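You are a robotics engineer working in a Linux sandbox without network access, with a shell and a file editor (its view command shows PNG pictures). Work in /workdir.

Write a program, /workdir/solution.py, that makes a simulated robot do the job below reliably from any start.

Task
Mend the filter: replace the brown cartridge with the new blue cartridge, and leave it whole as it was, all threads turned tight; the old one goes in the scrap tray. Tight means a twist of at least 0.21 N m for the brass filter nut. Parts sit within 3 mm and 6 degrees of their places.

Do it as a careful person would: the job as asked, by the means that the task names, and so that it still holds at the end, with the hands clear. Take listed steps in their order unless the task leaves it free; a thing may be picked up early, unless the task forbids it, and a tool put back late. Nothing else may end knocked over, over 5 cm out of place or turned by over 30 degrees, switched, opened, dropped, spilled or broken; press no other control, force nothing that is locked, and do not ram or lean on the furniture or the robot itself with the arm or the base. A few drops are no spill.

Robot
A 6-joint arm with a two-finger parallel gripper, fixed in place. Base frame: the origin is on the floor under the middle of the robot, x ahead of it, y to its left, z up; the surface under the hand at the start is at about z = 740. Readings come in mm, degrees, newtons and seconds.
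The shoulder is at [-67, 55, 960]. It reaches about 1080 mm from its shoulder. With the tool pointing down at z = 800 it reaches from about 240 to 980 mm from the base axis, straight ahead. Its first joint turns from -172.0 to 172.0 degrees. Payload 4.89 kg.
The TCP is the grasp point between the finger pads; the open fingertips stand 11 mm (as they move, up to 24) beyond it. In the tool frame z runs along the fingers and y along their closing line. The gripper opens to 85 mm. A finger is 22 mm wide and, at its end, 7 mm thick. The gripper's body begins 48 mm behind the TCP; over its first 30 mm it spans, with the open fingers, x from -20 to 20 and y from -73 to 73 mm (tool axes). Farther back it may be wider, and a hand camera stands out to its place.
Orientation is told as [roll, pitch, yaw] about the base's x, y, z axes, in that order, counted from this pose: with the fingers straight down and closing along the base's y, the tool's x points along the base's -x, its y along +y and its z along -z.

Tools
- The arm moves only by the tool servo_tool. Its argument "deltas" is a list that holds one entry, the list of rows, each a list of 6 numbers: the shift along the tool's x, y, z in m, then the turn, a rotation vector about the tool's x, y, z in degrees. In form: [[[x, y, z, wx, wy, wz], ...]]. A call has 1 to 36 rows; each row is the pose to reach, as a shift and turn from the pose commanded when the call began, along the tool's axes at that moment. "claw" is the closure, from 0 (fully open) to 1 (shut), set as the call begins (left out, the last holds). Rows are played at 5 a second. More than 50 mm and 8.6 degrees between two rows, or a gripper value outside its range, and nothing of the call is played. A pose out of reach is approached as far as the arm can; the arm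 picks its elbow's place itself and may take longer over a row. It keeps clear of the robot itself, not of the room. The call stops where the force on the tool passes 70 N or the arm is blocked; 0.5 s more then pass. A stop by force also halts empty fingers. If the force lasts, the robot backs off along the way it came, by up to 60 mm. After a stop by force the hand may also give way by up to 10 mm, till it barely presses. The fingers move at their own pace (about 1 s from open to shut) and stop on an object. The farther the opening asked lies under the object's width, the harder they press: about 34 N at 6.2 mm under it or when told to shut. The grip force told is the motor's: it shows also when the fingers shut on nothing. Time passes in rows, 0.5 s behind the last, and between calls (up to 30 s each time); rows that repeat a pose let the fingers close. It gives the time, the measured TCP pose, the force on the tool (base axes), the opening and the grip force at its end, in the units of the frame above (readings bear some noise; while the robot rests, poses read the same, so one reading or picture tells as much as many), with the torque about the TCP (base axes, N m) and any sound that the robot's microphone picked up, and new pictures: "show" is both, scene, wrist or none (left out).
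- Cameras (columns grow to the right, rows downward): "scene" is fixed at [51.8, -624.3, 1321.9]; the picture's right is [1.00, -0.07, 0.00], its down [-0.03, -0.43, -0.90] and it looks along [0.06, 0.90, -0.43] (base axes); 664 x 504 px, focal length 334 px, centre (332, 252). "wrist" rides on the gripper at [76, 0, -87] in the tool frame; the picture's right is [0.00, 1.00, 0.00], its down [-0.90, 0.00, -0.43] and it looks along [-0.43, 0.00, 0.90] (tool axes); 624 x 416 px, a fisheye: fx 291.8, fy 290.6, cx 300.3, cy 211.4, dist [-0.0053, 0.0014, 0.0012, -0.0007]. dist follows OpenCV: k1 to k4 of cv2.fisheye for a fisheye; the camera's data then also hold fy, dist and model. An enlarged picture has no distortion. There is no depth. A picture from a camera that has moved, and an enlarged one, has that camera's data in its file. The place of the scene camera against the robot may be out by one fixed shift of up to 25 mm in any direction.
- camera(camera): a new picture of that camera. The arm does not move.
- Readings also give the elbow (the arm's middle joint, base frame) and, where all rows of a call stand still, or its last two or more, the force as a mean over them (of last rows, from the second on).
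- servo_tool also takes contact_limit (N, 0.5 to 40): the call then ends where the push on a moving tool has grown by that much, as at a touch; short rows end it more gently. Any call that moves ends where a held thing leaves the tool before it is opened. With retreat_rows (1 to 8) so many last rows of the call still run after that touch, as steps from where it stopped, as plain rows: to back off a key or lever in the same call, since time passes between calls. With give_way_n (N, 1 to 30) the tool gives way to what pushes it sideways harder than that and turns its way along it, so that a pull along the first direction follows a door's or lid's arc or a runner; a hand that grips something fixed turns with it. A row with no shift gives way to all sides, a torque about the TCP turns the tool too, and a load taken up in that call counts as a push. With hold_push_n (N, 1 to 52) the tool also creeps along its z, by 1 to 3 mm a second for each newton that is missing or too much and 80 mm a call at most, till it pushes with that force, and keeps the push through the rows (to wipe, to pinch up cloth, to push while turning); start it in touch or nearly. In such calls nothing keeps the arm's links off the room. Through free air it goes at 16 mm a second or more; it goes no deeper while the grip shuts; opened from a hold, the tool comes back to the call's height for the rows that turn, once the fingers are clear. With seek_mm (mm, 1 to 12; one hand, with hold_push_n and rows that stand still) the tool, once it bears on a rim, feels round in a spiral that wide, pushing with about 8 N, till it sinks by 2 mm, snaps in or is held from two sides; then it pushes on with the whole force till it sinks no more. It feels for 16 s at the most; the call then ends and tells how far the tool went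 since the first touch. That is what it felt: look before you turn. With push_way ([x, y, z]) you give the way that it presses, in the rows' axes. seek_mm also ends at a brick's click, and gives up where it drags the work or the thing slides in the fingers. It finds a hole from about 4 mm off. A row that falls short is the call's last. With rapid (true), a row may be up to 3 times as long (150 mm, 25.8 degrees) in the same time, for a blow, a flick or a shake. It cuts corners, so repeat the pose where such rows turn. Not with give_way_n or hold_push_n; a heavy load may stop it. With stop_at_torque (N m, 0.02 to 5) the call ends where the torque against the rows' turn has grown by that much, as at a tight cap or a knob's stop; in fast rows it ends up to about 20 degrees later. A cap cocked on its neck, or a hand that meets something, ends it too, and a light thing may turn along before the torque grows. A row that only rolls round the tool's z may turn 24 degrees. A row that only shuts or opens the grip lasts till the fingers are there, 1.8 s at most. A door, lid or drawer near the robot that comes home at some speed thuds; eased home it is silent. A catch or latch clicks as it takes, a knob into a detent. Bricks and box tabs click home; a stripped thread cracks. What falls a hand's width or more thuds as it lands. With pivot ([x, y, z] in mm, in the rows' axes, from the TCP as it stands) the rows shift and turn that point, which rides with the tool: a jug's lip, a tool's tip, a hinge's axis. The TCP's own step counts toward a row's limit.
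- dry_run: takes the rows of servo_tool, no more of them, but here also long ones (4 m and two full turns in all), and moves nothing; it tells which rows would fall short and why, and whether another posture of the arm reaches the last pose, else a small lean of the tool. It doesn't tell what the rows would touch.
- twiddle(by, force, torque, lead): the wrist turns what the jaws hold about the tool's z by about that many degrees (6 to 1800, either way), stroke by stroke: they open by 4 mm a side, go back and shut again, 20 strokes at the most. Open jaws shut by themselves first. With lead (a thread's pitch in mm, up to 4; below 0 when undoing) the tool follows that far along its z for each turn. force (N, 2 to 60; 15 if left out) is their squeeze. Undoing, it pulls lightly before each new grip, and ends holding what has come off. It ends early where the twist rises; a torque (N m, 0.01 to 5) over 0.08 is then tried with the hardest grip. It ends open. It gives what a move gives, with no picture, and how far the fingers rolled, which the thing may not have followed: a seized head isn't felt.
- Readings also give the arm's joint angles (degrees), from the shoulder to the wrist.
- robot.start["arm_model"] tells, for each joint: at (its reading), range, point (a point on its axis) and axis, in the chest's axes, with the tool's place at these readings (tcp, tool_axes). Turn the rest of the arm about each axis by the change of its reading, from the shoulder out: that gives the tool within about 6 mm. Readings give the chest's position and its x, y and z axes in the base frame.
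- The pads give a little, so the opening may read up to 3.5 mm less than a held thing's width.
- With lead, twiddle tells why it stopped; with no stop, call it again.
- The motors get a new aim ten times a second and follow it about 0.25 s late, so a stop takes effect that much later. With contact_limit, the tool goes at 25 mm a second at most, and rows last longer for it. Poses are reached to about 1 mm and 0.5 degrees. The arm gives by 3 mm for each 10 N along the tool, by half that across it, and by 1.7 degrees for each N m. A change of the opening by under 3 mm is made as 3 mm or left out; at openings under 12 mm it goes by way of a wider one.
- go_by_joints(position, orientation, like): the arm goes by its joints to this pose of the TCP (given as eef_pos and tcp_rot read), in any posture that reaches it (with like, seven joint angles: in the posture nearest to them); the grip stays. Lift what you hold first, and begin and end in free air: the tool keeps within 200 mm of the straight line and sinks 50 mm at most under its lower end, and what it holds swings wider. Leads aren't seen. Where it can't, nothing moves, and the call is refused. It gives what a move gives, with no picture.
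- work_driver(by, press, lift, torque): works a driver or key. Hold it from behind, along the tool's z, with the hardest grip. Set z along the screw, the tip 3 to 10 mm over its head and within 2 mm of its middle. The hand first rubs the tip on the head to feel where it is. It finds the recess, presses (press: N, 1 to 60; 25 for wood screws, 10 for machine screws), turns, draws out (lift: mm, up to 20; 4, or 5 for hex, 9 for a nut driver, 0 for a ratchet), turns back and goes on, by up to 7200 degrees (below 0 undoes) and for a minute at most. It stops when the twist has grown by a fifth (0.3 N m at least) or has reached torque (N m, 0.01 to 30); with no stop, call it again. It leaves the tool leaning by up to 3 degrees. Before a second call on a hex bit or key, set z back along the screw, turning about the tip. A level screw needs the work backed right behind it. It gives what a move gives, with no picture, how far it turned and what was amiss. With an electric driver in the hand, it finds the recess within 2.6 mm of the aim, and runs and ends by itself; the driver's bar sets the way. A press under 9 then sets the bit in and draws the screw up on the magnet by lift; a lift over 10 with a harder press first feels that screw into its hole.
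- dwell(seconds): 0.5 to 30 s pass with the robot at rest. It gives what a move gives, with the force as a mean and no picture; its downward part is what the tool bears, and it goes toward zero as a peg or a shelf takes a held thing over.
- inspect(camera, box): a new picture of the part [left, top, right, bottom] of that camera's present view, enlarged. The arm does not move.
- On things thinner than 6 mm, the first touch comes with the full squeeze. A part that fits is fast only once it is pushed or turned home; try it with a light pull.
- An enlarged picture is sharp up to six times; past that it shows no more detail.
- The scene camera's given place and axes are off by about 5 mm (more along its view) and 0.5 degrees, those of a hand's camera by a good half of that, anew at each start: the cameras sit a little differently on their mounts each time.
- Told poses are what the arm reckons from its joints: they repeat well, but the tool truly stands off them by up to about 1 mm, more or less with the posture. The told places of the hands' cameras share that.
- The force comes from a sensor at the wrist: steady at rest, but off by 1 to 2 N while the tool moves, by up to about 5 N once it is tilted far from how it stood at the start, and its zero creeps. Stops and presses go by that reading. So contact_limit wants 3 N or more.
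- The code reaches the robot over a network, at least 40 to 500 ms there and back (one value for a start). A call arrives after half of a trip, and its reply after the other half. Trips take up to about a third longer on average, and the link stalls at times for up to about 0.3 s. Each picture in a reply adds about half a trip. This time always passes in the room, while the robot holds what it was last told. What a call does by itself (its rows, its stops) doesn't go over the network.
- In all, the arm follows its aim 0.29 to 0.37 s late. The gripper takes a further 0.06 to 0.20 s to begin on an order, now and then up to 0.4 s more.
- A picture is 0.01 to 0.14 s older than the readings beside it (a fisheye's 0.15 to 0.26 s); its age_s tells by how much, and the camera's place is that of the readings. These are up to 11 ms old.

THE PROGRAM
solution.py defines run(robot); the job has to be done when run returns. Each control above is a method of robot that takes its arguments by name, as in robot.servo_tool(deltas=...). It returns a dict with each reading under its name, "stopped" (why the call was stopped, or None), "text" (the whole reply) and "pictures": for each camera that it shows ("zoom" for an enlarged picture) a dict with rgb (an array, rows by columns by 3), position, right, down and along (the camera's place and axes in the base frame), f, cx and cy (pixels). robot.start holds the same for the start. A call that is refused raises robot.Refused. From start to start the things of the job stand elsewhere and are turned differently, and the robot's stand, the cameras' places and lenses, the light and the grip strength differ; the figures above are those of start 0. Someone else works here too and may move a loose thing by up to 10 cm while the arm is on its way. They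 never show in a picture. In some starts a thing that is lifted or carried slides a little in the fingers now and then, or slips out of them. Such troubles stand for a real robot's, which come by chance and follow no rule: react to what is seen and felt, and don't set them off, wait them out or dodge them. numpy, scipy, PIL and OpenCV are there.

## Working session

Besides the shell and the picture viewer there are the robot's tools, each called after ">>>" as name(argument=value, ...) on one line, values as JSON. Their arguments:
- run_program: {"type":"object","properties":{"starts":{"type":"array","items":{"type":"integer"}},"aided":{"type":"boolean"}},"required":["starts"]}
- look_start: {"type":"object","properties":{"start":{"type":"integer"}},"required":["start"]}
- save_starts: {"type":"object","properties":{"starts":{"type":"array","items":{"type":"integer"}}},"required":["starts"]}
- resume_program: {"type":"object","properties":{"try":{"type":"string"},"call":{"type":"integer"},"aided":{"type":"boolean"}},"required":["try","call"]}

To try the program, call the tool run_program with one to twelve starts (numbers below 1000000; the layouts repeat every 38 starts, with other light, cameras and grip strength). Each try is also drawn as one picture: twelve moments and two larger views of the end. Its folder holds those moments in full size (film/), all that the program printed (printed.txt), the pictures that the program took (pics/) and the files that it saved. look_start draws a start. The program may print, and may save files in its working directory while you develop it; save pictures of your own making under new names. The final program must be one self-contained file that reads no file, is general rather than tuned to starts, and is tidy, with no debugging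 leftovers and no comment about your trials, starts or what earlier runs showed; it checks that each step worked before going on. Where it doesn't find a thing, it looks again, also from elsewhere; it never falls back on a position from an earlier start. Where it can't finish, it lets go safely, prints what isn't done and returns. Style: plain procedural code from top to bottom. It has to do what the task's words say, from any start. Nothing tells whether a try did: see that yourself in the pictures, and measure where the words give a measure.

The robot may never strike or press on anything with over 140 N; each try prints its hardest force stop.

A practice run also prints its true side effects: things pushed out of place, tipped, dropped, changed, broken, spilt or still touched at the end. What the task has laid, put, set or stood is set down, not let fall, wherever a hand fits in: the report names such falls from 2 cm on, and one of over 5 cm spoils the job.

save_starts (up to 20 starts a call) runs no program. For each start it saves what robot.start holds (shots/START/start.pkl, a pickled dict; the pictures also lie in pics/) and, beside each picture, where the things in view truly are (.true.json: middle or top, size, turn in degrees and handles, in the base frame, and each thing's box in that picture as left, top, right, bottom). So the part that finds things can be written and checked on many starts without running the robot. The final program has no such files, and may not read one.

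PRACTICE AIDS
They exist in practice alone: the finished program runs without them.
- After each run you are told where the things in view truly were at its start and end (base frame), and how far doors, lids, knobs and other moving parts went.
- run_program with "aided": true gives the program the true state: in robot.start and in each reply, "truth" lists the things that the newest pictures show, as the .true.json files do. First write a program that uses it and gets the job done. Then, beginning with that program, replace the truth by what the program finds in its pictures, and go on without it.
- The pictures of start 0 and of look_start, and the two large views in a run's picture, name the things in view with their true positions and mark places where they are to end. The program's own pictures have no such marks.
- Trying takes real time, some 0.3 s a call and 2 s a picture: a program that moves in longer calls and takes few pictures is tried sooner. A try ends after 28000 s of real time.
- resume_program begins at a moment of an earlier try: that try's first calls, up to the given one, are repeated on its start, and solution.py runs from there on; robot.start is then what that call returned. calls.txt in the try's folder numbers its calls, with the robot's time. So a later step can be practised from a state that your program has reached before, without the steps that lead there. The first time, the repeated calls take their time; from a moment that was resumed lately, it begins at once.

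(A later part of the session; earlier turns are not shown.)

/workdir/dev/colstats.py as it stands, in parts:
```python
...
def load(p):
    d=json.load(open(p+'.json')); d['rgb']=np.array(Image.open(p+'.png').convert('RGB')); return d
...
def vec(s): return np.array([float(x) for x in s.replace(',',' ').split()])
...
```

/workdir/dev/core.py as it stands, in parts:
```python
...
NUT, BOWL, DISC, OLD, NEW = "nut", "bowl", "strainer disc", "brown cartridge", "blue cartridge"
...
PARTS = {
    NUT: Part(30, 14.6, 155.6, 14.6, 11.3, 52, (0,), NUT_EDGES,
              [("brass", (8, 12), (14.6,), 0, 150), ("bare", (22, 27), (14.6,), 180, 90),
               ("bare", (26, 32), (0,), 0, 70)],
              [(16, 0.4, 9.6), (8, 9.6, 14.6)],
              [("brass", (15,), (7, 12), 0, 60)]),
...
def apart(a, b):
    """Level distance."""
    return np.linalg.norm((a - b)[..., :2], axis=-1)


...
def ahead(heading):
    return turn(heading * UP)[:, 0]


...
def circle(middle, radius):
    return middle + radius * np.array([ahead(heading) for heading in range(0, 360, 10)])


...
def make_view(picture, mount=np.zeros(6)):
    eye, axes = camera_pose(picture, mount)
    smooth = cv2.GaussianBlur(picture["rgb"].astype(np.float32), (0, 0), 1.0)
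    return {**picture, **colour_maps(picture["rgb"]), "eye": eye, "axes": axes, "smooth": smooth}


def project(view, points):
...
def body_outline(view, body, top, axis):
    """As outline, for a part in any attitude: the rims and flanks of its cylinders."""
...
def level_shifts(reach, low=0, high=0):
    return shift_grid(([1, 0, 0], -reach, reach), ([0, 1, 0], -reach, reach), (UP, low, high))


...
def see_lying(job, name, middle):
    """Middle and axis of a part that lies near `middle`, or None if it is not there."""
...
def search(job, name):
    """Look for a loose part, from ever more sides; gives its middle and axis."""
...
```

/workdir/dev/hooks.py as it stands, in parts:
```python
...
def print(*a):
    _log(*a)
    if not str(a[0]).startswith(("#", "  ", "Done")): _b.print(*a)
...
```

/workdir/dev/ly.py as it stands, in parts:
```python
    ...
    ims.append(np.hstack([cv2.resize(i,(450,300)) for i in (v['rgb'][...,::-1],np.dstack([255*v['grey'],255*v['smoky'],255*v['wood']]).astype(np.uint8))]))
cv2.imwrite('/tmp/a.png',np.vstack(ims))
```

>>> run_program(starts=[60,62,64,71,72,73,74,75,76,77,78,79], aided=true)

```text
start 60: the program ran to its end; ended at 1242 s after 875 calls; force stops 0; side effects: none; picture: runs/021_start60/film.png
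truly, at the start (base frame, mm): blue cartridge middle [492.0, 502.0, 777.0], turned 85.0 degrees; strainer disc middle [590.0, 590.0, 867.0], turned -45.0 degrees; clear filter bowl middle [590.0, 590.0, 828.0], turned -45.0 degrees; brass filter nut middle [590.0, 590.0, 888.0], turned -45.0 degrees; brown cartridge middle [590.0, 590.0, 822.0], turned -45.0 degrees; scrap top [838.0, 343.0, 744.0], turned -45.0 degrees
truly, at the end (base frame, mm): blue cartridge middle [590.0, 590.0, 822.0], turned 85.0 degrees; clear filter bowl middle [591.0, 591.0, 828.0], turned 131.0 degrees; brass filter nut middle [590.0, 590.0, 888.0], turned -159.0 degrees; brown cartridge middle [838.0, 340.0, 781.0], turned -68.0 degrees; scrap top [838.0, 342.0, 744.0], turned -45.0 degrees; leaflet middle [742.0, 721.0, 873.0], turned -41.0 degrees; scrap tray middle [838.0, 342.0, 752.0], turned -45.0 degrees
Trying again: INJECTED drop of nut.
The nut has fallen over.
The nut has fallen over.
The nut has fallen over.
Trying again: the nut slipped out of the fingers.
The nut has fallen over.
The nut has fallen over.
Trying again: the nut slipped out of the fingers.
The nut has fallen over.
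The nut has fallen over.
INJECTED flip of bowl
The bowl has fallen over.
The bowl has fallen over.
The bowl has fallen over.
The bowl has fallen over.
Trying again: INJECTED drop of nut flat on the cap.
The nut has fallen over.
The nut is down and took 0.34 N m.
The filter is mended.

start 62: the program ran to its end; ended at 404 s after 287 calls; force stops 0; side effects: none; picture: runs/021_start62/film.png
truly, at the start (base frame, mm): blue cartridge middle [670.0, 0.0, 777.0], turned 92.0 degrees; strainer disc middle [785.0, 50.0, 867.0], turned -90.0 degrees; clear filter bowl middle [785.0, 50.0, 828.0], turned -90.0 degrees; brass filter nut middle [785.0, 50.0, 888.0], turned -90.0 degrees; brown cartridge middle [785.0, 50.0, 822.0], turned -90.0 degrees; scrap top [785.0, -300.0, 744.0], turned -90.0 degrees
truly, at the end (base frame, mm): blue cartridge middle [670.0, 0.0, 777.0], turned 92.0 degrees; strainer disc middle [785.0, 50.0, 867.0], turned -90.0 degrees; clear filter bowl middle [785.0, 50.0, 828.0], turned -90.0 degrees; brass filter nut middle [660.0, 168.0, 755.0], turned 134.0 degrees; brown cartridge middle [785.0, 50.0, 822.0], turned -90.0 degrees; scrap top [785.0, -300.0, 744.0], turned -90.0 degrees
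Trying again: INJECTED drop of nut.
Trying again: the nut slipped out of the fingers.
The nut has fallen over.
The nut has fallen over.
Stopped: the nut was not found within reach. Not done: take off the nut; take off the bowl; take off the strainer disc; put the brown cartridge in the scrap tray; fit the blue cartridge; refit the strainer disc; refit the bowl; screw the nut tight.

start 64: the program ran to its end; ended at 940 s after 593 calls; force stops 0; side effects: none; picture: runs/021_start64/film.png
truly, at the start (base frame, mm): blue cartridge middle [600.0, 348.0, 777.0], turned 13.0 degrees; strainer disc middle [520.0, 520.0, 867.0], turned -45.0 degrees; clear filter bowl middle [520.0, 520.0, 828.0], turned -45.0 degrees; brass filter nut middle [520.0, 520.0, 888.0], turned -45.0 degrees; brown cartridge middle [520.0, 520.0, 822.0], turned -45.0 degrees; scrap top [767.0, 272.0, 744.0], turned -45.0 degrees
truly, at the end (base frame, mm): blue cartridge middle [521.0, 519.0, 822.0], turned 13.0 degrees; strainer disc middle [520.0, 520.0, 867.0], turned -69.0 degrees; clear filter bowl middle [520.0, 520.0, 828.0], turned -34.0 degrees; brass filter nut middle [520.0, 520.0, 888.0], turned 43.0 degrees; brown cartridge middle [767.0, 272.0, 781.0], turned -71.0 degrees; scrap top [767.0, 272.0, 744.0], turned -45.0 degrees; leaflet middle [604.0, 737.0, 873.0], turned -49.0 degrees; scrap tray middle [767.0, 272.0, 752.0], turned -45.0 degrees
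Trying again: INJECTED drop of nut.
The nut has fallen over.
The nut has fallen over.
The nut has fallen over.
The nut has fallen over.
Trying again: the nut has been moved.
Trying again: INJECTED drop of nut flat on the cap.
The nut has fallen over.
The nut is down and took 0.32 N m.
The filter is mended.

start 71: the program ran to its end; ended at 601 s after 514 calls; force stops 0; side effects: none; picture: runs/021_start71/film.png
truly, at the start (base frame, mm): blue cartridge middle [174.0, 587.0, 777.0], turned -146.0 degrees; strainer disc middle [50.0, 785.0, 867.0], turned 0.0 degrees; clear filter bowl middle [50.0, 785.0, 828.0], turned 0.0 degrees; brass filter nut middle [50.0, 785.0, 888.0], turned 0.0 degrees; brown cartridge middle [50.0, 785.0, 822.0], turned 0.0 degrees; scrap top [400.0, 785.0, 744.0], turned 0.0 degrees
truly, at the end (base frame, mm): blue cartridge middle [49.0, 785.0, 822.0], turned -132.0 degrees; clear filter bowl middle [50.0, 785.0, 828.0], turned -18.0 degrees; brass filter nut middle [-130.0, 929.0, 747.0], turned 110.0 degrees; brown cartridge middle [398.0, 787.0, 781.0], turned 2.0 degrees; scrap top [400.0, 785.0, 744.0], turned 0.0 degrees; leaflet middle [-15.0, 1016.0, 873.0], turned -18.0 degrees
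Trying again: INJECTED drop of brown cartridge.
INJECTED flip of blue cartridge
The blue cartridge has fallen over.
Trying again: INJECTED drop of nut over the rod.
Stopped: the nut was not found within reach. Not done: screw the nut tight.

start 72: the program ran to its end; ended at 918 s after 570 calls; force stops 0; side effects: none; picture: runs/021_start72/film.png
truly, at the start (base frame, mm): blue cartridge middle [645.0, 339.0, 777.0], turned -174.0 degrees; strainer disc middle [520.0, 520.0, 867.0], turned -45.0 degrees; clear filter bowl middle [520.0, 520.0, 828.0], turned -45.0 degrees; brass filter nut middle [520.0, 520.0, 888.0], turned -45.0 degrees; brown cartridge middle [520.0, 520.0, 822.0], turned -45.0 degrees; scrap top [767.0, 272.0, 744.0], turned -45.0 degrees
truly, at the end (base frame, mm): blue cartridge middle [520.0, 520.0, 822.0], turned -116.0 degrees; strainer disc middle [520.0, 520.0, 867.0], turned -23.0 degrees; clear filter bowl middle [519.0, 519.0, 828.0], turned -58.0 degrees; brass filter nut middle [520.0, 520.0, 888.0], turned -90.0 degrees; brown cartridge middle [767.0, 272.0, 781.0], turned -71.0 degrees; scrap top [767.0, 272.0, 744.0], turned -45.0 degrees; leaflet middle [631.0, 696.0, 873.0], turned -28.0 degrees; scrap tray middle [767.0, 272.0, 752.0], turned -45.0 degrees
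Trying again: INJECTED drop of nut.
The nut has fallen over.
The nut has fallen over.
The nut has fallen over.
INJECTED flip of blue cartridge
The blue cartridge has fallen over.
Trying again: INJECTED drop of nut flat on the cap.
The nut has fallen over.
The nut is down and took 0.32 N m.
The filter is mended.

start 73: the program ran to its end; ended at 742 s after 433 calls; force stops 0; side effects: none; picture: runs/021_start73/film.png
truly, at the start (base frame, mm): blue cartridge middle [355.0, 526.0, 777.0], turned 103.0 degrees; strainer disc middle [414.0, 626.0, 867.0], turned -45.0 degrees; clear filter bowl middle [414.0, 626.0, 828.0], turned -45.0 degrees; brass filter nut middle [414.0, 626.0, 888.0], turned -45.0 degrees; brown cartridge middle [414.0, 626.0, 822.0], turned -45.0 degrees; scrap top [544.0, 367.0, 744.0], turned -33.0 degrees
truly, at the end (base frame, mm): blue cartridge middle [415.0, 625.0, 822.0], turned 105.0 degrees; clear filter bowl middle [414.0, 626.0, 828.0], turned -26.0 degrees; brass filter nut middle [414.0, 626.0, 888.0], turned 150.0 degrees; brown cartridge middle [546.0, 366.0, 781.0], turned -71.0 degrees; scrap top [544.0, 367.0, 744.0], turned -33.0 degrees; leaflet middle [603.0, 791.0, 873.0], turned -30.0 degrees; scrap tray middle [544.0, 367.0, 752.0], turned -33.0 degrees
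Trying again: INJECTED drop of nut.
Trying again: INJECTED drop of nut flat on the cap.
The nut has fallen over.
The nut is down and took 0.40 N m.
The filter is mended.

start 74: the program ran to its end; ended at 1057 s after 746 calls; force stops 0; side effects: none; picture: runs/021_start74/film.png
truly, at the start (base frame, mm): blue cartridge middle [516.0, -545.0, 777.0], turned 127.0 degrees; strainer disc middle [626.0, -414.0, 867.0], turned -135.0 degrees; clear filter bowl middle [626.0, -414.0, 828.0], turned -135.0 degrees; brass filter nut middle [626.0, -414.0, 888.0], turned -135.0 degrees; brown cartridge middle [626.0, -414.0, 822.0], turned -135.0 degrees; scrap top [378.0, -661.0, 744.0], turned -135.0 degrees
truly, at the end (base frame, mm): blue cartridge middle [626.0, -414.0, 822.0], turned 142.0 degrees; strainer disc middle [626.0, -415.0, 867.0], turned -113.0 degrees; clear filter bowl middle [626.0, -413.0, 828.0], turned -133.0 degrees; brass filter nut middle [626.0, -414.0, 888.0], turned -127.0 degrees; brown cartridge middle [375.0, -664.0, 781.0], turned -162.0 degrees; scrap top [378.0, -661.0, 744.0], turned -135.0 degrees; leaflet middle [810.0, -549.0, 873.0], turned -152.0 degrees; scrap tray middle [378.0, -661.0, 752.0], turned -135.0 degrees
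Trying again: INJECTED drop of strainer disc.
The strainer disc has fallen over.
The strainer disc has fallen over.
INJECTED flip of bowl
The bowl has fallen over.
The bowl has fallen over.
The bowl has fallen over.
The bowl has fallen over.
Trying again: INJECTED drop of nut over the rod.
The nut has fallen over.
The nut has fallen over.
The nut has fallen over.
The nut is down and took 0.36 N m.
The filter is mended.

start 75: the program ran to its end; ended at 620 s after 551 calls; force stops 0; side effects: none; picture: runs/021_start75/film.png
truly, at the start (base frame, mm): blue cartridge middle [865.0, 493.0, 777.0], turned 55.0 degrees; strainer disc middle [661.0, 590.0, 867.0], turned -45.0 degrees; clear filter bowl middle [661.0, 590.0, 828.0], turned -45.0 degrees; brass filter nut middle [661.0, 590.0, 888.0], turned -45.0 degrees; brown cartridge middle [661.0, 590.0, 822.0], turned -45.0 degrees; scrap top [909.0, 343.0, 744.0], turned -45.0 degrees
truly, at the end (base frame, mm): blue cartridge middle [662.0, 590.0, 822.0], turned 67.0 degrees; strainer disc middle [661.0, 590.0, 867.0], turned -25.0 degrees; clear filter bowl middle [662.0, 590.0, 828.0], turned -74.0 degrees; brass filter nut middle [765.0, 696.0, 747.0], turned -55.0 degrees; brown cartridge middle [911.0, 343.0, 781.0], turned -66.0 degrees; scrap top [909.0, 343.0, 744.0], turned -45.0 degrees; leaflet middle [759.0, 897.0, 873.0], turned -40.0 degrees
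Trying again: INJECTED drop of bowl.
Trying again: the bowl slipped out of the fingers.
Trying again: INJECTED drop of nut over the rod.
The nut has fallen over.
Trying again: the fingers missed the nut.
The nut has fallen over.
Trying again: the nut slipped out of the fingers.
Stopped: the nut was not found within reach. Not done: screw the nut tight.

start 76: the program ran to its end; ended at 842 s after 503 calls; force stops 0; side effects: none; picture: runs/021_start76/film.png
truly, at the start (base frame, mm): blue cartridge middle [715.0, 522.0, 777.0], turned 101.0 degrees; strainer disc middle [590.0, 590.0, 867.0], turned -45.0 degrees; clear filter bowl middle [590.0, 590.0, 828.0], turned -45.0 degrees; brass filter nut middle [590.0, 590.0, 888.0], turned -45.0 degrees; brown cartridge middle [590.0, 590.0, 822.0], turned -45.0 degrees; scrap top [838.0, 343.0, 744.0], turned -45.0 degrees
truly, at the end (base frame, mm): blue cartridge middle [590.0, 590.0, 822.0], turned 90.0 degrees; strainer disc middle [590.0, 591.0, 867.0], turned -28.0 degrees; clear filter bowl middle [591.0, 591.0, 828.0], turned -57.0 degrees; brass filter nut middle [590.0, 590.0, 888.0], turned -40.0 degrees; brown cartridge middle [839.0, 343.0, 781.0], turned -69.0 degrees; scrap top [838.0, 343.0, 744.0], turned -45.0 degrees; leaflet middle [715.0, 884.0, 873.0], turned -35.0 degrees; scrap tray middle [838.0, 343.0, 752.0], turned -45.0 degrees
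INJECTED flip of blue cartridge
The blue cartridge has fallen over.
Trying again: INJECTED drop of blue cartridge.
Trying again: INJECTED drop of nut over the rod.
The nut has fallen over.
The nut has fallen over.
The nut is down and took 0.33 N m.
The filter is mended.

start 77: the program ran to its end; ended at 646 s after 416 calls; force stops 0; side effects: none; picture: runs/021_start77/film.png
truly, at the start (base frame, mm): blue cartridge middle [653.0, -147.0, 777.0], turned 44.0 degrees; strainer disc middle [735.0, 0.0, 867.0], turned -90.0 degrees; clear filter bowl middle [735.0, 0.0, 828.0], turned -90.0 degrees; brass filter nut middle [735.0, 0.0, 888.0], turned -90.0 degrees; brown cartridge middle [735.0, 0.0, 822.0], turned -90.0 degrees; scrap top [735.0, -350.0, 744.0], turned -90.0 degrees
truly, at the end (base frame, mm): blue cartridge middle [735.0, 0.0, 822.0], turned 59.0 degrees; clear filter bowl middle [735.0, 0.0, 828.0], turned -67.0 degrees; brass filter nut middle [735.0, 0.0, 888.0], turned 157.0 degrees; brown cartridge middle [737.0, -352.0, 781.0], turned -116.0 degrees; scrap top [735.0, -350.0, 744.0], turned -90.0 degrees; leaflet middle [959.0, 73.0, 873.0], turned -106.0 degrees; scrap tray middle [735.0, -350.0, 752.0], turned -90.0 degrees
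Trying again: INJECTED drop of strainer disc.
Trying again: INJECTED drop of nut over the rod.
The nut is down and took 0.41 N m.
The filter is mended.

start 78: the program ran to its end; ended at 866 s after 530 calls; force stops 0; side effects: none; picture: runs/021_start78/film.png
truly, at the start (base frame, mm): blue cartridge middle [694.0, 412.0, 777.0], turned -142.0 degrees; strainer disc middle [626.0, 626.0, 867.0], turned -45.0 degrees; clear filter bowl middle [626.0, 626.0, 828.0], turned -45.0 degrees; brass filter nut middle [626.0, 626.0, 888.0], turned -45.0 degrees; brown cartridge middle [626.0, 626.0, 822.0], turned -45.0 degrees; scrap top [873.0, 378.0, 744.0], turned -45.0 degrees
truly, at the end (base frame, mm): blue cartridge middle [625.0, 626.0, 822.0], turned -126.0 degrees; clear filter bowl middle [626.0, 627.0, 828.0], turned 120.0 degrees; brass filter nut middle [626.0, 626.0, 888.0], turned 54.0 degrees; brown cartridge middle [875.0, 379.0, 781.0], turned -67.0 degrees; scrap top [873.0, 378.0, 744.0], turned -45.0 degrees; leaflet middle [655.0, 936.0, 873.0], turned -53.0 degrees; scrap tray middle [873.0, 378.0, 752.0], turned -45.0 degrees
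Trying again: INJECTED drop of bowl.
The bowl has fallen over.
The bowl has fallen over.
Trying again: INJECTED drop of nut over the rod.
The nut is down and took 0.32 N m.
The filter is mended.

start 79: the program ran to its end; ended at 989 s after 744 calls; force stops 0; side effects: none; picture: runs/021_start79/film.png
truly, at the start (base frame, mm): blue cartridge middle [721.0, 378.0, 777.0], turned -92.0 degrees; strainer disc middle [626.0, 555.0, 867.0], turned -45.0 degrees; clear filter bowl middle [626.0, 555.0, 828.0], turned -45.0 degrees; brass filter nut middle [626.0, 555.0, 888.0], turned -45.0 degrees; brown cartridge middle [626.0, 555.0, 822.0], turned -45.0 degrees; scrap top [873.0, 308.0, 744.0], turned -45.0 degrees
truly, at the end (base frame, mm): blue cartridge middle [625.0, 555.0, 822.0], turned -77.0 degrees; clear filter bowl middle [627.0, 554.0, 828.0], turned -69.0 degrees; brass filter nut middle [626.0, 555.0, 888.0], turned 132.0 degrees; brown cartridge middle [874.0, 307.0, 781.0], turned -66.0 degrees; scrap top [873.0, 308.0, 744.0], turned -45.0 degrees; leaflet middle [697.0, 795.0, 873.0], turned -36.0 degrees; scrap tray middle [873.0, 308.0, 752.0], turned -45.0 degrees
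INJECTED flip of bowl
The bowl has fallen over.
The bowl has fallen over.
The bowl has fallen over.
The bowl has fallen over.
Trying again: INJECTED drop of nut over the rod.
The nut has fallen over.
Trying again: the fingers missed the nut.
Trying again: the fingers met something over the nut.
Trying again: the fingers met something over the nut.
The nut is down and took 0.43 N m.
The filter is mended.
```

```bash
cd /workdir && f(){ awk -v pat="$2" '$0~pat{f=1} f' runs/021_start$1/log.txt | grep -v "^#.* p\[\|^#.* pic\|dry would" | sed 's/fit_part<see_standing<//; s/swing.*found/found/; s/cpu ...//; s/array//g' | cut -c1-150 | head -$3; }; echo ==62; f 62 "nut slipped" 48; echo ==71; f 71 "drop of nut over" 28 | tail -21; grep -c "dry would" runs/021_start71/log.txt
```

```text
==62
Trying again: the nut slipped out of the fingers.
   SPOT blue/(20,) [670.    2.  739.5] 0.84
   LYING [([670.0, 48.0, 754.0], 0.99), ([778.0, 100.0, 754.0], 0.05), ([654.0, 40.0, 754.0], 0.0)]
   GUESS nut [674.15  39.53 739.5 ] True
   FIT hover_over<check_guess top [680.65  34.99 756.58] d [ 6.5  -4.54  2.48] found 0.10  true brass fil [678.0, 37.0, 747.0] tilt 180 yaw 0.0
   FIT check_guess<check_guess top [672.12  19.76 765.78] d [ -2.04 -19.77  11.68] found 0.20  true brass fil [678.0, 37.0, 747.0] tilt 180 yaw 0.0
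   GUESSED None true [678.0, 37.0, 747.0] 180 0.0
   GUESS nut [670.15  47.53 754.5 ] False
   FALLEN mid [670.81  35.79 752.39] axis [ 0.99 -0.09  0.11] found 0.58
   GUESSED None true [678.0, 37.0, 747.0] 180 0.0
   SPOT blue/(20,) [671.    0.  739.5] 0.82
   LYING [([672.0, 42.0, 754.0], 0.98), ([856.0, 14.0, 754.0], 0.25), ([868.0, 34.0, 754.0], 0.07)]
   GUESS nut [675.15  40.53 739.5 ] True
   FIT hover_over<check_guess top [678.41  39.86 758.14] d [ 3.26 -0.67  4.04] found 0.70  true brass fil [678.0, 37.0, 747.0] tilt 180 yaw 0.0
   UNDER 0.404
   FIT check_guess<check_guess top [677.97  36.77 754.61] d [-0.43 -3.09 -3.53] found 0.95  true brass fil [678.0, 37.0, 747.0] tilt 180 yaw 0.0
   GUESSED (([677.97,  36.77, 747.31]), ([-0., -0., -1.])) true [678.0, 37.0, 747.0] 180 0.0
The nut has fallen over.
   SPOT blue/(20,) [672.   -2.  739.5] 0.97
   LYING [([654.0, 168.0, 754.0], 1.0), ([774.0, 100.0, 754.0], 0.06), ([778.0, 88.0, 754.0], 0.0)]
   GUESS nut [656.  169.  739.5] True
   FIT hover_over<check_guess top [660.92 170.27 747.9 ] d [ 4.92  1.27 -6.2 ] found 0.71  true brass fil [660.0, 170.0, 747.0] tilt 180 yaw 127.0
   UNDER 0.348
   FIT check_guess<check_guess top [660.46 170.22 753.72] d [-0.46 -0.05  5.83] found 1.00  true brass fil [660.0, 170.0, 747.0] tilt 180 yaw 127.0
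   GUESSED (([660.46, 170.22, 746.42]), ([-0., -0., -1.])) true [660.0, 170.0, 747.0] 180 127.0
The nut has fallen over.
   SPOT blue/(20,) [670.   -1.  739.5] 0.98
   LYING [([658.0, 168.0, 754.0], 0.89), ([778.0, 88.0, 754.0], 0.06), ([778.0, 88.0, 754.0], 0.0)]
   GUESS nut [662.  169.  739.5] True
   FIT hover_over<check_guess top [663.62 171.27 759.88] d [1.62 2.27 5.78] found 0.51  true brass fil [660.0, 168.0, 755.0] tilt 90 yaw 134.0
   FIT check_guess<check_guess top [666.28 172.09 757.37] d [4.28 3.09 3.27] found 0.60  true brass fil [660.0, 168.0, 755.0] tilt 90 yaw 134.0
   GUESSED None true [660.0, 168.0, 755.0] 90 134.0
   GUESS nut [658.  168.  754.5] False
   FALLEN mid [664.02 170.38 749.24] axis [-0.74 -0.67  0.02] found 0.60
   GUESSED None true [660.0, 168.0, 755.0] 90 134.0
   SPOT blue/(20,) [671.   -3.  739.5] 0.95
   LYING [([660.0, 166.0, 754.0], 0.83), ([856.0, 10.0, 754.0], 0.21), ([868.0, 34.0, 754.0], 0.07)]
   GUESS nut [660.  167.  739.5] True
   FIT hover_over<check_guess top [668.54 172.19 752.77] d [ 8.54  5.19 -1.33] found 0.45  true brass fil [660.0, 168.0, 755.0] tilt 90 yaw 134.0
   FIT check_guess<check_guess top [667.39 172.47 756.19] d [7.39 5.47 2.09] found 0.40  true brass fil [660.0, 168.0, 755.0] tilt 90 yaw 134.0
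   GUESSED None true [660.0, 168.0, 755.0] 90 134.0
   GUESS nut [660.  166.  754.5] False
   FALLEN mid [664.64 170.57 746.48] axis [-0.75 -0.66  0.04] found 0.61
   GUESSED None true [660.0, 168.0, 755.0] 90 134.0
   SPOT blue/(20,) [672.    1.  739.5] 0.57
   LYING [([660.0, 166.0, 754.0], 0.97), ([776.0, 6.0, 754.0], 0.07), ([776.0, 90.0, 754.0], 0.03)]
   SPOT blue/(20,) [666.    1.  739.5] 0.69
   LYING [([660.0, 166.0, 754.0], 0.61), ([872.0, -26.0, 754.0], 0.25), ([852.0, -42.0, 754.0], 0.22)]
==71
   LYING [([-130.0, 921.0, 754.0], 1.0), ([-114.0, 905.0, 754.0], 0.6), ([-2.0, 781.0, 754.0], 0.1)]
   GUESS nut [-132.87  922.93  739.1 ] True
   GUESS nut [-129.87  920.93  754.1 ] False
   FALLEN mid [-130.57  937.32  740.03] axis [ 0.22 -0.97  0.1 ] found 0.48
   GUESSED None true [-130.0, 929.0, 747.0] 0 110.0
   GUESS nut [-113.87  904.93  754.1 ] False
   FALLEN mid [-126.74  925.14  742.9 ] axis [-0.43  0.9   0.06] found 0.42
   GUESSED None true [-130.0, 929.0, 747.0] 0 110.0
   LYING [([-114.0, 913.0, 754.0], 0.94), ([-130.0, 929.0, 754.0], 0.51), ([-98.0, 897.0, 754.0], 0.37)]
   GUESS nut [-123.87  919.93  739.1 ] True
   GUESS nut [-129.87  928.93  754.1 ] False
   FALLEN mid [-130.44  936.06  742.95] axis [ 0.18 -0.98  0.1 ] found 0.44
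   GUESSED None true [-130.0, 929.0, 747.0] 0 110.0
   GUESS nut [-97.87 896.93 754.1 ] False
   FALLEN mid [-111.38  907.75  754.18] axis [ 1.   -0.05  0.  ] found 0.20
   GUESSED None true [-130.0, 929.0, 747.0] 0 110.0
   LYING [([-134.0, 917.0, 754.0], 1.0), ([-2.0, 781.0, 754.0], 0.06), ([102.0, 941.0, 754.0], 0.03)]
   LYING [([-126.0, 921.0, 754.0], 0.99), ([102.0, 785.0, 754.0], 0.09), ([-6.0, 785.0, 754.0], 0.09)]
   LYING [([-132.0, 914.0, 754.0], 0.99), ([-0.0, 778.0, 754.0], 0.05), ([100.0, 806.0, 754.0], 0.03)]
   LYING [([388.0, 775.0, 754.0], 0.25), ([96.0, 779.0, 754.0], 0.06), ([-8.0, 787.0, 754.0], 0.02)]
   LYING [([398.0, 789.0, 754.0], 0.31), ([382.0, 769.0, 754.0], 0.22), ([54.0, 869.0, 754.0], 0.15)]
75
```

```bash
cd /workdir && for s in 75 79; do echo == $s; awk '/drop of nut over/{f=1} f' runs/021_start$s/log.txt | grep -v "^#.* pic\|dry would" | sed 's/fit_part<see_standing<//; s/swing.*found/found/; s/cpu ...//; s/array//g; s/<locate<grasp//; s/<take_fallen<locate//' | cut -c1-160 | head -40; done
```

```text
== 75
Trying again: INJECTED drop of nut over the rod.
#361 504.2 set_opening<back_off<bring p[663.6, 589.0, 928.8] r[0.0, 0.4, 35.5] F[1.63, 0.59, 0.37] Tz0.01 g52.1/0.2
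#362 505.5 back_off<bring<run p[663.4, 588.8, 940.3] r[0.0, 0.4, 35.5] F[1.7, 0.5, -0.6] Tz-0.01 g52.1/0.0
   GUESS nut [660.54 590.68 740.3 ] True
#364 506.7 travel<hover_over<check_guess p[660.7, 590.5, 959.9] r[-0.1, -0.3, 35.5] F[1.3, -0.2, -0.8] Tz0.01 g52.1/0.0
   FIT hover_over<check_guess top [667.18 589.8  903.35] d [ 6.64 -0.88  0.05] found 0.29  true brass fil [681.0, 592.0, 896.0] tilt 90 yaw 178.0
   FIT hover_over<check_guess top [665.94 585.37 922.53] d [ 5.4  -5.31 19.23] found 0.40  true brass fil [681.0, 592.0, 896.0] tilt 90 yaw 178.0
   FALLEN mid [666.03 589.64 903.5 ] axis [0.63 0.48 0.61] found 0.43
   FALLEN mid [680.96 591.78 894.98] axis [-0.04 -1.    0.02] found 0.78
   GUESSED (([680.96, 591.78, 896.44]), ([-0.04, -1.  ,  0.02])) true [681.0, 592.0, 896.0] 90 178.0
The nut has fallen over.
#371 510.1 travel p[680.8, 592.5, 976.9] r[0.1, 0.0, 87.5] F[1.3, 0.2, -0.4] Tz0.01 g52.1/0.0
#372 511.2 take_fallen p[680.5, 591.7, 977.0] r[0.1, 0.0, 87.4] F[1.2, 0.3, 0.0] Tz0.01 g52.1/0.0
#373 512.3 set_opening p[680.5, 591.8, 976.9] r[0.1, 0.0, 87.4] F[1.22, 0.32, 0.02] Tz0.01 g52.1/0.0
#374 513.6 settle p[681.4, 591.6, 951.4] r[0.2, 0.0, 87.9] F[1.5, 0.2, 0.0] Tz0.02 g52.1/0.0
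#375 518.1 take_fallen p[680.6, 591.5, 906.9] r[-0.3, 0.1, 87.9] F[0.7, 0.5, 0.2] Tz0.02 g52.1/0.0
#376 524.0 set_opening<close_on<take_fallen p[675.9, 591.9, 908.4] r[0.8, 0.2, 88.1] F[-10.71, -1.02, 3.36] Tz0.06 g37.2/41.9
Trying again: the fingers missed the nut.
#377 525.9 set_opening<back_off<bring p[676.1, 591.9, 908.2] r[1.1, 0.2, 88.1] F[1.5, 1.13, 0.26] Tz0.02 g52.8/0.1
#378 527.6 back_off<bring<run p[680.8, 591.4, 939.1] r[-0.1, -0.1, 87.6] F[1.4, 0.2, -0.5] Tz0.0 g52.8/0.0
   GUESS nut [660.54 590.68 740.3 ] True
#381 530.0 travel<hover_over<check_guess p[659.9, 590.8, 959.4] r[-0.2, -0.3, 35.2] F[1.8, 0.7, 0.2] Tz0.02 g52.8/0.0
   FIT hover_over<check_guess top [664.18 588.26 918.64] d [ 3.64 -2.42 15.34] found 0.39  true brass fil [686.0, 591.0, 896.0] tilt 90 yaw 178.0
   FIT hover_over<check_guess top [668.8  586.67 916.03] d [ 8.27 -4.01 12.73] found 0.46  true brass fil [686.0, 591.0, 896.0] tilt 90 yaw 178.0
   FALLEN mid [662.07 589.07 911.46] axis [0.49 0.66 0.57] found 0.53
   FALLEN mid [685.23 591.8  895.46] axis [-0.04 -1.    0.02] found 0.91
   GUESSED (([685.23, 591.8 , 896.43]), ([-0.04, -1.  ,  0.02])) true [686.0, 591.0, 896.0] 90 178.0
The nut has fallen over.
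#388 533.5 travel p[685.0, 591.9, 976.5] r[0.0, 0.0, 87.6] F[0.6, 1.0, -0.5] Tz0.01 g52.4/0.0
#389 534.6 take_fallen p[685.0, 591.9, 976.6] r[0.0, 0.0, 87.5] F[0.8, 0.8, -0.6] Tz0.0 g52.4/0.1
#390 535.7 set_opening p[685.0, 591.9, 976.6] r[0.0, 0.0, 87.5] F[0.91, 0.94, -0.7] Tz0.0 g52.4/0.1
#391 537.0 settle p[685.3, 591.9, 952.2] r[0.2, 0.2, 87.5] F[1.4, -0.6, 0.2] Tz0.0 g52.8/0.0
#392 541.0 take_fallen p[685.5, 591.8, 919.2] r[0.3, 0.2, 87.5] F[1.4, 1.0, 0.7] Tz0.02 g52.8/0.3 stopped in row 17: touch
#394 544.4 take_fallen p[685.3, 591.6, 976.6] r[0.1, -0.4, 87.5] F[1.8, 0.5, -0.7] Tz0.0 g52.8/0.0
#395 545.8 set_opening p[685.2, 591.6, 976.5] r[-0.4, -0.3, 87.5] F[1.74, 0.39, -0.7] Tz0.01 g40.7/0.0
#396 547.1 settle p[685.2, 591.8, 951.4] r[0.1, 0.1, 87.5] F[1.3, 0.8, 0.1] Tz0.02 g40.7/0.0
#397 550.7 take_fallen p[685.2, 591.8, 921.3] r[0.2, 0.1, 87.5] F[1.7, 0.7, 1.6] Tz0.01 g40.3/0.0 stopped in row 15: touch
#399 554.1 take_fallen p[684.8, 591.8, 976.9] r[0.1, 0.1, 87.5] F[1.1, 0.1, -0.9] Tz0.0 g40.7/0.0
#400 555.4 set_opening p[684.7, 591.7, 976.8] r[0.1, -0.4, 87.5] F[1.19, -0.2, -0.71] Tz0.01 g33.4/0.1
#401 556.7 settle p[685.7, 591.9, 951.7] r[-0.3, 0.2, 87.5] F[1.4, -0.5, -0.4] Tz0.02 g33.4/0.1
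== 79
Trying again: INJECTED drop of nut over the rod.
#491 698.5 set_opening<back_off<bring p[625.9, 550.6, 932.1] r[-0.5, 0.2, 34.5] F[-0.83, -0.53, 0.42] Tz0.01 g52.4/0.1
#492 699.6 back_off<bring<run p[626.1, 550.7, 939.7] r[-0.5, 0.2, 34.5] F[-0.9, -1.0, 0.3] Tz0.0 g51.9/0.0
   GUESS nut [626.23 555.34 739.5 ] True
#494 700.8 travel<hover_over<check_guess p[626.0, 555.4, 958.7] r[0.1, -0.1, 35.0] F[-0.6, -1.0, 0.0] Tz0.01 g51.9/0.1
   FIT hover_over<check_guess top [627.14 558.15 918.61] d [ 0.91  2.81 16.11] found 0.38  true clear fil [627.0, 554.0, 828.0] tilt 0 yaw -69.0
   FIT hover_over<check_guess top [634.79 564.98 944.1 ] d [ 8.56  9.64 41.6 ] found 0.49  true clear fil [627.0, 554.0, 828.0] tilt 0 yaw -69.0
   FALLEN mid [627.12 560.04 903.55] axis [-0.42 -0.29  0.86] found 0.54
   FALLEN mid [653.36 577.04 888.89] axis [ 0.75  0.66 -0.06] found 0.47
   GUESSED None true [726.0, 630.0, 749.0] 15 -176.0
#501 703.7 travel<lookout<search p[600.9, 538.6, 969.5] r[0.1, -15.1, 34.3] F[0.0, -1.7, -0.9] Tz0.05 g51.9/0.2
   LYING [([664.0, 517.0, 754.0], 0.1), ([584.0, 589.0, 754.0], 0.1), ([652.0, 577.0, 754.0], 0.01)]
#505 706.0 travel<lookout<search p[569.5, 515.5, 1069.6] r[0.0, -14.9, 34.9] F[-0.2, -1.6, -1.0] Tz0.03 g51.9/0.1
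   LYING [([890.0, 299.0, 754.0], 0.21), ([730.0, 619.0, 754.0], 0.21), ([714.0, 635.0, 754.0], 0.12)]
   GUESS nut [896.23 294.34 739.5 ] True
#509 710.5 travel<hover_over<check_guess p[896.5, 293.9, 939.3] r[0.0, -0.1, -34.4] F[-0.9, -0.8, 0.0] Tz0.01 g52.4/0.1
#511 716.7 hover_over<check_guess<check_guess p[895.6, 294.7, 810.3] r[0.0, -0.1, -34.3] F[-0.8, -1.3, 1.0] Tz0.02 g51.9/0.1
   FIT hover_over<check_guess top [900.7  287.54 760.21] d [ 4.47 -6.8   6.11] found 0.29  true scrap tra [873.0, 308.0, 752.0] tilt 0 yaw -45.0
   FIT check_guess<check_guess top [905.5  283.04 750.93] d [  9.27 -11.31  -3.17] found 0.31  true scrap tra [873.0, 308.0, 752.0] tilt 0 yaw -45.0
   GUESSED None true [726.0, 630.0, 749.0] 15 -176.0
#516 719.9 travel<lookout<search p[896.0, 294.8, 939.8] r[0.0, -0.1, -34.3] F[-0.5, -1.3, -0.6] Tz0.0 g52.4/0.0
#518 724.0 travel<lookout<search p[614.4, 424.3, 1070.3] r[-0.1, -15.0, 84.8] F[-0.4, -1.8, -0.8] Tz0.01 g51.9/0.1
   LYING [([718.0, 611.0, 754.0], 0.91), ([734.0, 627.0, 754.0], 0.24), ([878.0, 303.0, 754.0], 0.17)]
   GUESS nut [722.23 618.34 739.5 ] True
#539 729.5 travel<hover_over<check_guess p[716.8, 611.9, 943.5] r[0.0, -0.8, 65.5] F[-1.2, -1.3, -0.5] Tz0.02 g51.9/0.0 out of reach, approached as far as the a
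#541 736.0 hover_over<check_guess<check_guess p[721.6, 617.9, 810.1] r[0.0, -0.2, 64.5] F[-1.7, -0.9, 0.6] Tz0.02 g51.9/0.0
   FIT hover_over<check_guess top [725.25 628.6  758.1 ] d [ 3.02 10.26  4.  ] found 0.77  true brass fil [726.0, 630.0, 749.0] tilt 15 yaw -176.0
   UNDER 0.246
   FIT check_guess<check_guess top [725.18 628.13 763.77] d [-0.07 -0.47  5.67] found 0.75  true brass fil [726.0, 630.0, 749.0] tilt 15 yaw -176.0
   GUESSED None true [726.0, 630.0, 749.0] 15 -176.0
   GUESS nut [718.23 611.34 754.5 ] False
#547 739.2 travel<lookout<check_guess p[721.0, 617.1, 911.4] r[0.0, -0.3, 64.5] F[-1.6, -1.0, 0.2] Tz0.02 g51.9/0.0 out of reach, approached as far as the arm c
#549 741.0 travel<lookout<check_guess p[686.2, 589.6, 940.1] r[0.2, 0.1, 34.0] F[-0.9, -0.9, 0.1] Tz0.01 g52.4/0.1
   FALLEN mid [729.75 618.36 748.83] axis [-0.46  0.89  0.05] found 0.69
   GUESSED (([727.47, 616.81, 754.86]), ([-0.46,  0.89,  0.  ])) true [726.0, 630.0, 749.0] 15 -176.0
The nut has fallen over.
#554 745.0 travel p[731.0, 610.7, 939.7] r[-0.1, -29.7, 117.6] F[0.2, -2.4, 0.0] Tz-0.03 g52.4/0.1
#556 750.3 take_fallen p[731.0, 610.0, 837.1] r[0.0, -30.0, 117.7] F[0.6, -2.8, 0.9] Tz-0.02 g51.9/0.1
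#557 751.4 set_opening p[731.0, 610.0, 837.2] r[0.0, -30.0, 117.7] F[0.47, -2.87, 0.67] Tz-0.02 g51.9/0.0
#558 752.7 settle p[730.3, 610.4, 812.3] r[0.0, -30.0, 117.7] F[0.3, -3.0, 0.6] Tz-0.03 g51.9/0.1
```

```bash
cd /workdir && awk '/drop of nut over/{f=1} f' runs/021_start71/log.txt | grep "dry would" | cut -c1-130 | sed 's/^#[0-9]* //' | sort | uniq -c | sort -rn | head -6; grep CAL runs/021_start71/log.txt
cat > dev/lyset.py <<'EOF'
import sys; sys.path.insert(0,'dev')
from colstats import *
out=[]
for d in sorted(glob.glob('runs/01[5-8]_*')+glob.glob('runs/02*')):
    if not os.path.exists(d+'/log.txt'): continue
    txt=open(d+'/log.txt').read()
    pics=sorted((f[:-4] for f in glob.glob(d+'/pics/*.png') if '/000_' not in f),key=lambda f:int(os.path.basename(f).split('_')[0])); n=-1
    m=re.search(r'CAL mount \[(.*?)\] rod \[(.*?)\]',txt)
    if not m or len(pics)!=len(re.findall(r'#\d+ pic',txt)): continue
    mount,rod=vec(m[1]),vec(m[2]); cur=None
    for l in txt.split('\n'):
        m=re.search(r'GUESS (.*?) \[(.*?)\] (\w+)',l)
        if m: cur=dict(name=m[1],spot=vec(m[2]),mount=mount,rod=rod) if m[3]=='False' else None
        if re.match(r'#\d+ pic',l):
            n+=1
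            if 'see_lying' in l and cur: cur['pic']=pics[n]
        m=re.search(r'GUESSED.* true \[(.*?)\] (\S+) (\S+)',l)
        if m and cur and 'pic' in cur:
            cur.update(true=vec(m[1]),tilt=float(m[2]),yaw=float(m[3])); out.append(cur); cur=None
pickle.dump(out,open('/tmp/ly.pkl','wb'))
c=collections.Counter((o['name'],bool(apart(o['true'],o['spot'])<25 and 60<o['tilt']<120)) for o in out); print(c)
EOF
python3 dev/lyset.py
cat > dev/lytest.py <<'EOF'
import sys; sys.path.insert(0,'dev')
from colstats import *
import core as c
from types import SimpleNamespace
S=pickle.load(open('/tmp/ly.pkl','rb'))
ff=c.fit_fallen
def one(o):
    v=c.make_view(load(o['pic']),o['mount']); c.close_up=lambda *a:v
    job=SimpleNamespace(table=o['rod'][2],first_joint=np.zeros(3),arm_offset=130.,rod=o['rod']); F=[]
    def f(*a):
        r=ff(*a); F.append(r[2]); return r
    c.fit_fallen=f
    r=c.see_lying(job,o['name'],o['spot']); return r,max(F)
if __name__=='__main__':
    S=[o for o in S if len(sys.argv)<2 or o['name'] in sys.argv[1:]]
    with Pool(2) as P: R=P.map(one,S)
    for name in PARTS:
        pos=[(o,r) for o,r in zip(S,R) if o['name']==name and apart(o['true'],o['spot'])<25 and 60<o['tilt']<120]
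        neg=[(o,r) for o,r in zip(S,R) if o['name']==name and not(apart(o['true'],o['spot'])<25 and 60<o['tilt']<120)]
        if not pos: continue
        print(name,'pos',len(pos),'missed',sum(r[0] is None for o,r in pos),'found',np.sort([r[1] for o,r in pos])[:10].round(2),'err',np.sort([apart(r[0][0],o['true']) for o,r in pos if r[0]])[::-1][:6].round(1))
        print('   neg',len(neg),'accepted',[(o['pic'][5:],o['tilt'],round(r[1],2)) for o,r in neg if r[0] is not None],'found',np.sort([r[1] for o,r in neg])[::-1][:8].round(2))
        print('   low',[o['pic'][5:] for o,r in sorted(pos,key=lambda x:x[1][1])[:5]])
EOF
time python3 dev/lytest.py
```

```text
      8 dry would fall short: row 1, 2 (row 1: joint 3 at its end (1 is at the shoulder); short by 17.0 mm and 1.0 degrees; no clear
      6 dry would fall short: row 1, 2 (row 1: joint 3 at its end (1 is at the shoulder); short by 23.0 mm and 1.0 degrees; no clear
      4 dry would fall short: row 2, 3 (row 2: joint 3 at its end (1 is at the shoulder); short by 20.0 mm and 3.0 degrees; no clear
      4 dry would fall short: row 1, 2 (row 1: joint 3 at its end (1 is at the shoulder); short by 22.0 mm and 5.0 degrees; no clear
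      4 dry would fall short: row 1, 2 (row 1: joint 3 at its end (1 is at the shoulder); short by 22.0 mm and 2.0 degrees; no clear
      4 dry would fall short: row 1, 2 (row 1: joint 3 at its end (1 is at the shoulder); short by 18.0 mm and 3.0 degrees; no clear
   CAL mount [-1.42  3.53 -2.21  0.42 -0.2   0.28] rod [ 50.13 784.93 739.1 ] heading 81.21759167076951 board pts 5721
Counter({('nut', False): 48, ('nut', True): 36, ('bowl', True): 32, ('blue cartridge', True): 8, ('strainer disc', True): 7, ('brown cartridge', True): 7, ('strainer disc', False): 5})
nut pos 36 missed 3 found [0.44 0.6  0.6  0.68 0.68 0.69 0.69 0.69 0.7  0.71] err [4.6 4.3 4.2 4.1 4.  3.6]
   neg 48 accepted [('020_start65/pics/466_zoom', 180.0, np.float64(0.63)), ('021_start79/pics/600_zoom', 15.0, np.float64(0.7))] found [0.72 0.72 0.7  0.64 0.64 0.63 0.63 0.62]
   low ['018_start55/pics/123_zoom', '021_start62/pics/256_zoom', '021_start62/pics/273_zoom', '020_start108/pics/463_zoom', '018_start49/pics/208_zoom']
bowl pos 32 missed 0 found [0.78 0.79 0.8  0.84 0.85 0.85 0.85 0.86 0.88 0.88] err [4.2 1.7 1.5 1.3 1.3 1.3]
   neg 0 accepted [] found []
   low ['021_start74/pics/445_zoom', '016_start31/pics/369_zoom', '021_start74/pics/538_zoom', '016_start16/pics/562_zoom', '016_start16/pics/590_zoom']
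strainer disc pos 7 missed 0 found [0.94 0.98 0.98 1.   1.   1.   1.  ] err [1.6 1.5 1.  0.8 0.7 0.5]
   neg 5 accepted [] found [0.46 0.44 0.21 0.12 0.02]
   low ['020_start64/pics/192_zoom', '016_start30/pics/223_zoom', '020_start64/pics/310_zoom', '016_start34/pics/253_zoom', '020_start64/pics/228_zoom']
brown cartridge pos 7 missed 0 found [0.9  0.92 0.92 0.92 0.93 0.93 0.96] err [2.2 1.8 1.7 1.7 1.2 1. ]
   neg 0 accepted [] found []
   low ['016_start36/pics/306_zoom', '016_start30/pics/420_zoom', '016_start30/pics/344_zoom', '016_start37/pics/425_zoom', '016_start36/pics/262_zoom']
blue cartridge pos 8 missed 0 found [0.91 0.92 0.93 0.94 0.97 0.97 0.97 0.98] err [1.7 1.4 1.3 1.2 1.2 1.1]
   neg 0 accepted [] found []
   low ['018_start51/pics/300_zoom', '016_start17/pics/302_zoom', '016_start36/pics/377_zoom', '016_start17/pics/339_zoom', '016_start36/pics/411_zoom']
real	0m11.212s
user	0m21.290s
sys	0m0.264s
```

```bash
cd /workdir && cat > /tmp/lyv.py <<'EOF'
import sys; sys.path.insert(0,'dev')
from colstats import *
import core as c
from types import SimpleNamespace
S=[o for o in pickle.load(open('/tmp/ly.pkl','rb')) if o['name']==NUT and apart(o['true'],o['spot'])<25 and 60<o['tilt']<120]
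ff=c.fit_fallen; R=[]
for o in S:
    v=c.make_view(load(o['pic']),o['mount']); c.close_up=lambda *a:v
    job=SimpleNamespace(table=o['rod'][2],first_joint=np.zeros(3),arm_offset=130.,rod=o['rod']); F=[]
    def f(*a):
        r=ff(*a); F.append(r); return r
    c.fit_fallen=f; c.see_lying(job,NUT,o['spot']); r=max(F,key=lambda r:r[2])
    ax=ahead(o['yaw']-90); t=ff(v,PARTS[NUT],[(o['true']+7.3*ax,ax)],level_shifts(2,-1,1))
    im=v['rgb'].copy()
    for (tt,aa),col in ((r[:2],(255,0,0)),(t[:2],(0,255,0))):
        for p in project(v,body_outline(v,PARTS[NUT].body,tt,aa)[0]): cv2.circle(im,(int(p[0]),int(p[1])),2,col,-1)
    h,w=im.shape[:2]; im=cv2.resize(im[h//6:-h//6,w//6:-w//6],(350,350)); cv2.putText(im,f'{r[2]:.2f} {t[2]:.2f}',(5,25),0,0.8,(255,255,255),2)
    R.append((r[2],t[2],r[1]@ax,im))
R.sort(key=lambda x:x[0]); print([(round(float(a),2),round(float(b),2),round(float(s))) for a,b,s,_ in R])
Image.fromarray(np.vstack([np.hstack([x[3] for x in R[i:i+4]]) for i in (0,4)])).save('/tmp/a.png')
EOF
python3 /tmp/lyv.py
```

```text
[(0.44, 0.68, -1), (0.6, 0.75, -1), (0.6, 0.77, -1), (0.68, 0.8, -1), (0.68, 0.68, 1), (0.69, 0.79, 1), (0.69, 0.69, 1), (0.69, 0.87, -1), (0.7, 0.6, -1), (0.71, 0.69, 1), (0.71, 0.66, 1), (0.71, 0.89, -1), (0.71, 0.71, 1), (0.73, 0.85, -1), (0.73, 0.88, -1), (0.73, 0.52, -1), (0.73, 0.71, -1), (0.74, 0.74, 1), (0.74, 0.58, -1), (0.75, 0.75, 1), (0.75, 0.74, 1), (0.75, 0.73, 1), (0.76, 0.6, -1), (0.79, 0.79, 1), (0.81, 0.79, 1), (0.82, 0.77, -1), (0.83, 0.62, -1), (0.83, 0.76, -1), (0.84, 0.84, 1), (0.87, 0.87, 1), (0.89, 0.89, 1), (0.9, 0.79, -1), (0.92, 0.92, 1), (0.92, 0.92, 1), (0.94, 0.58, -1), (0.97, 1.0, 1)]
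```

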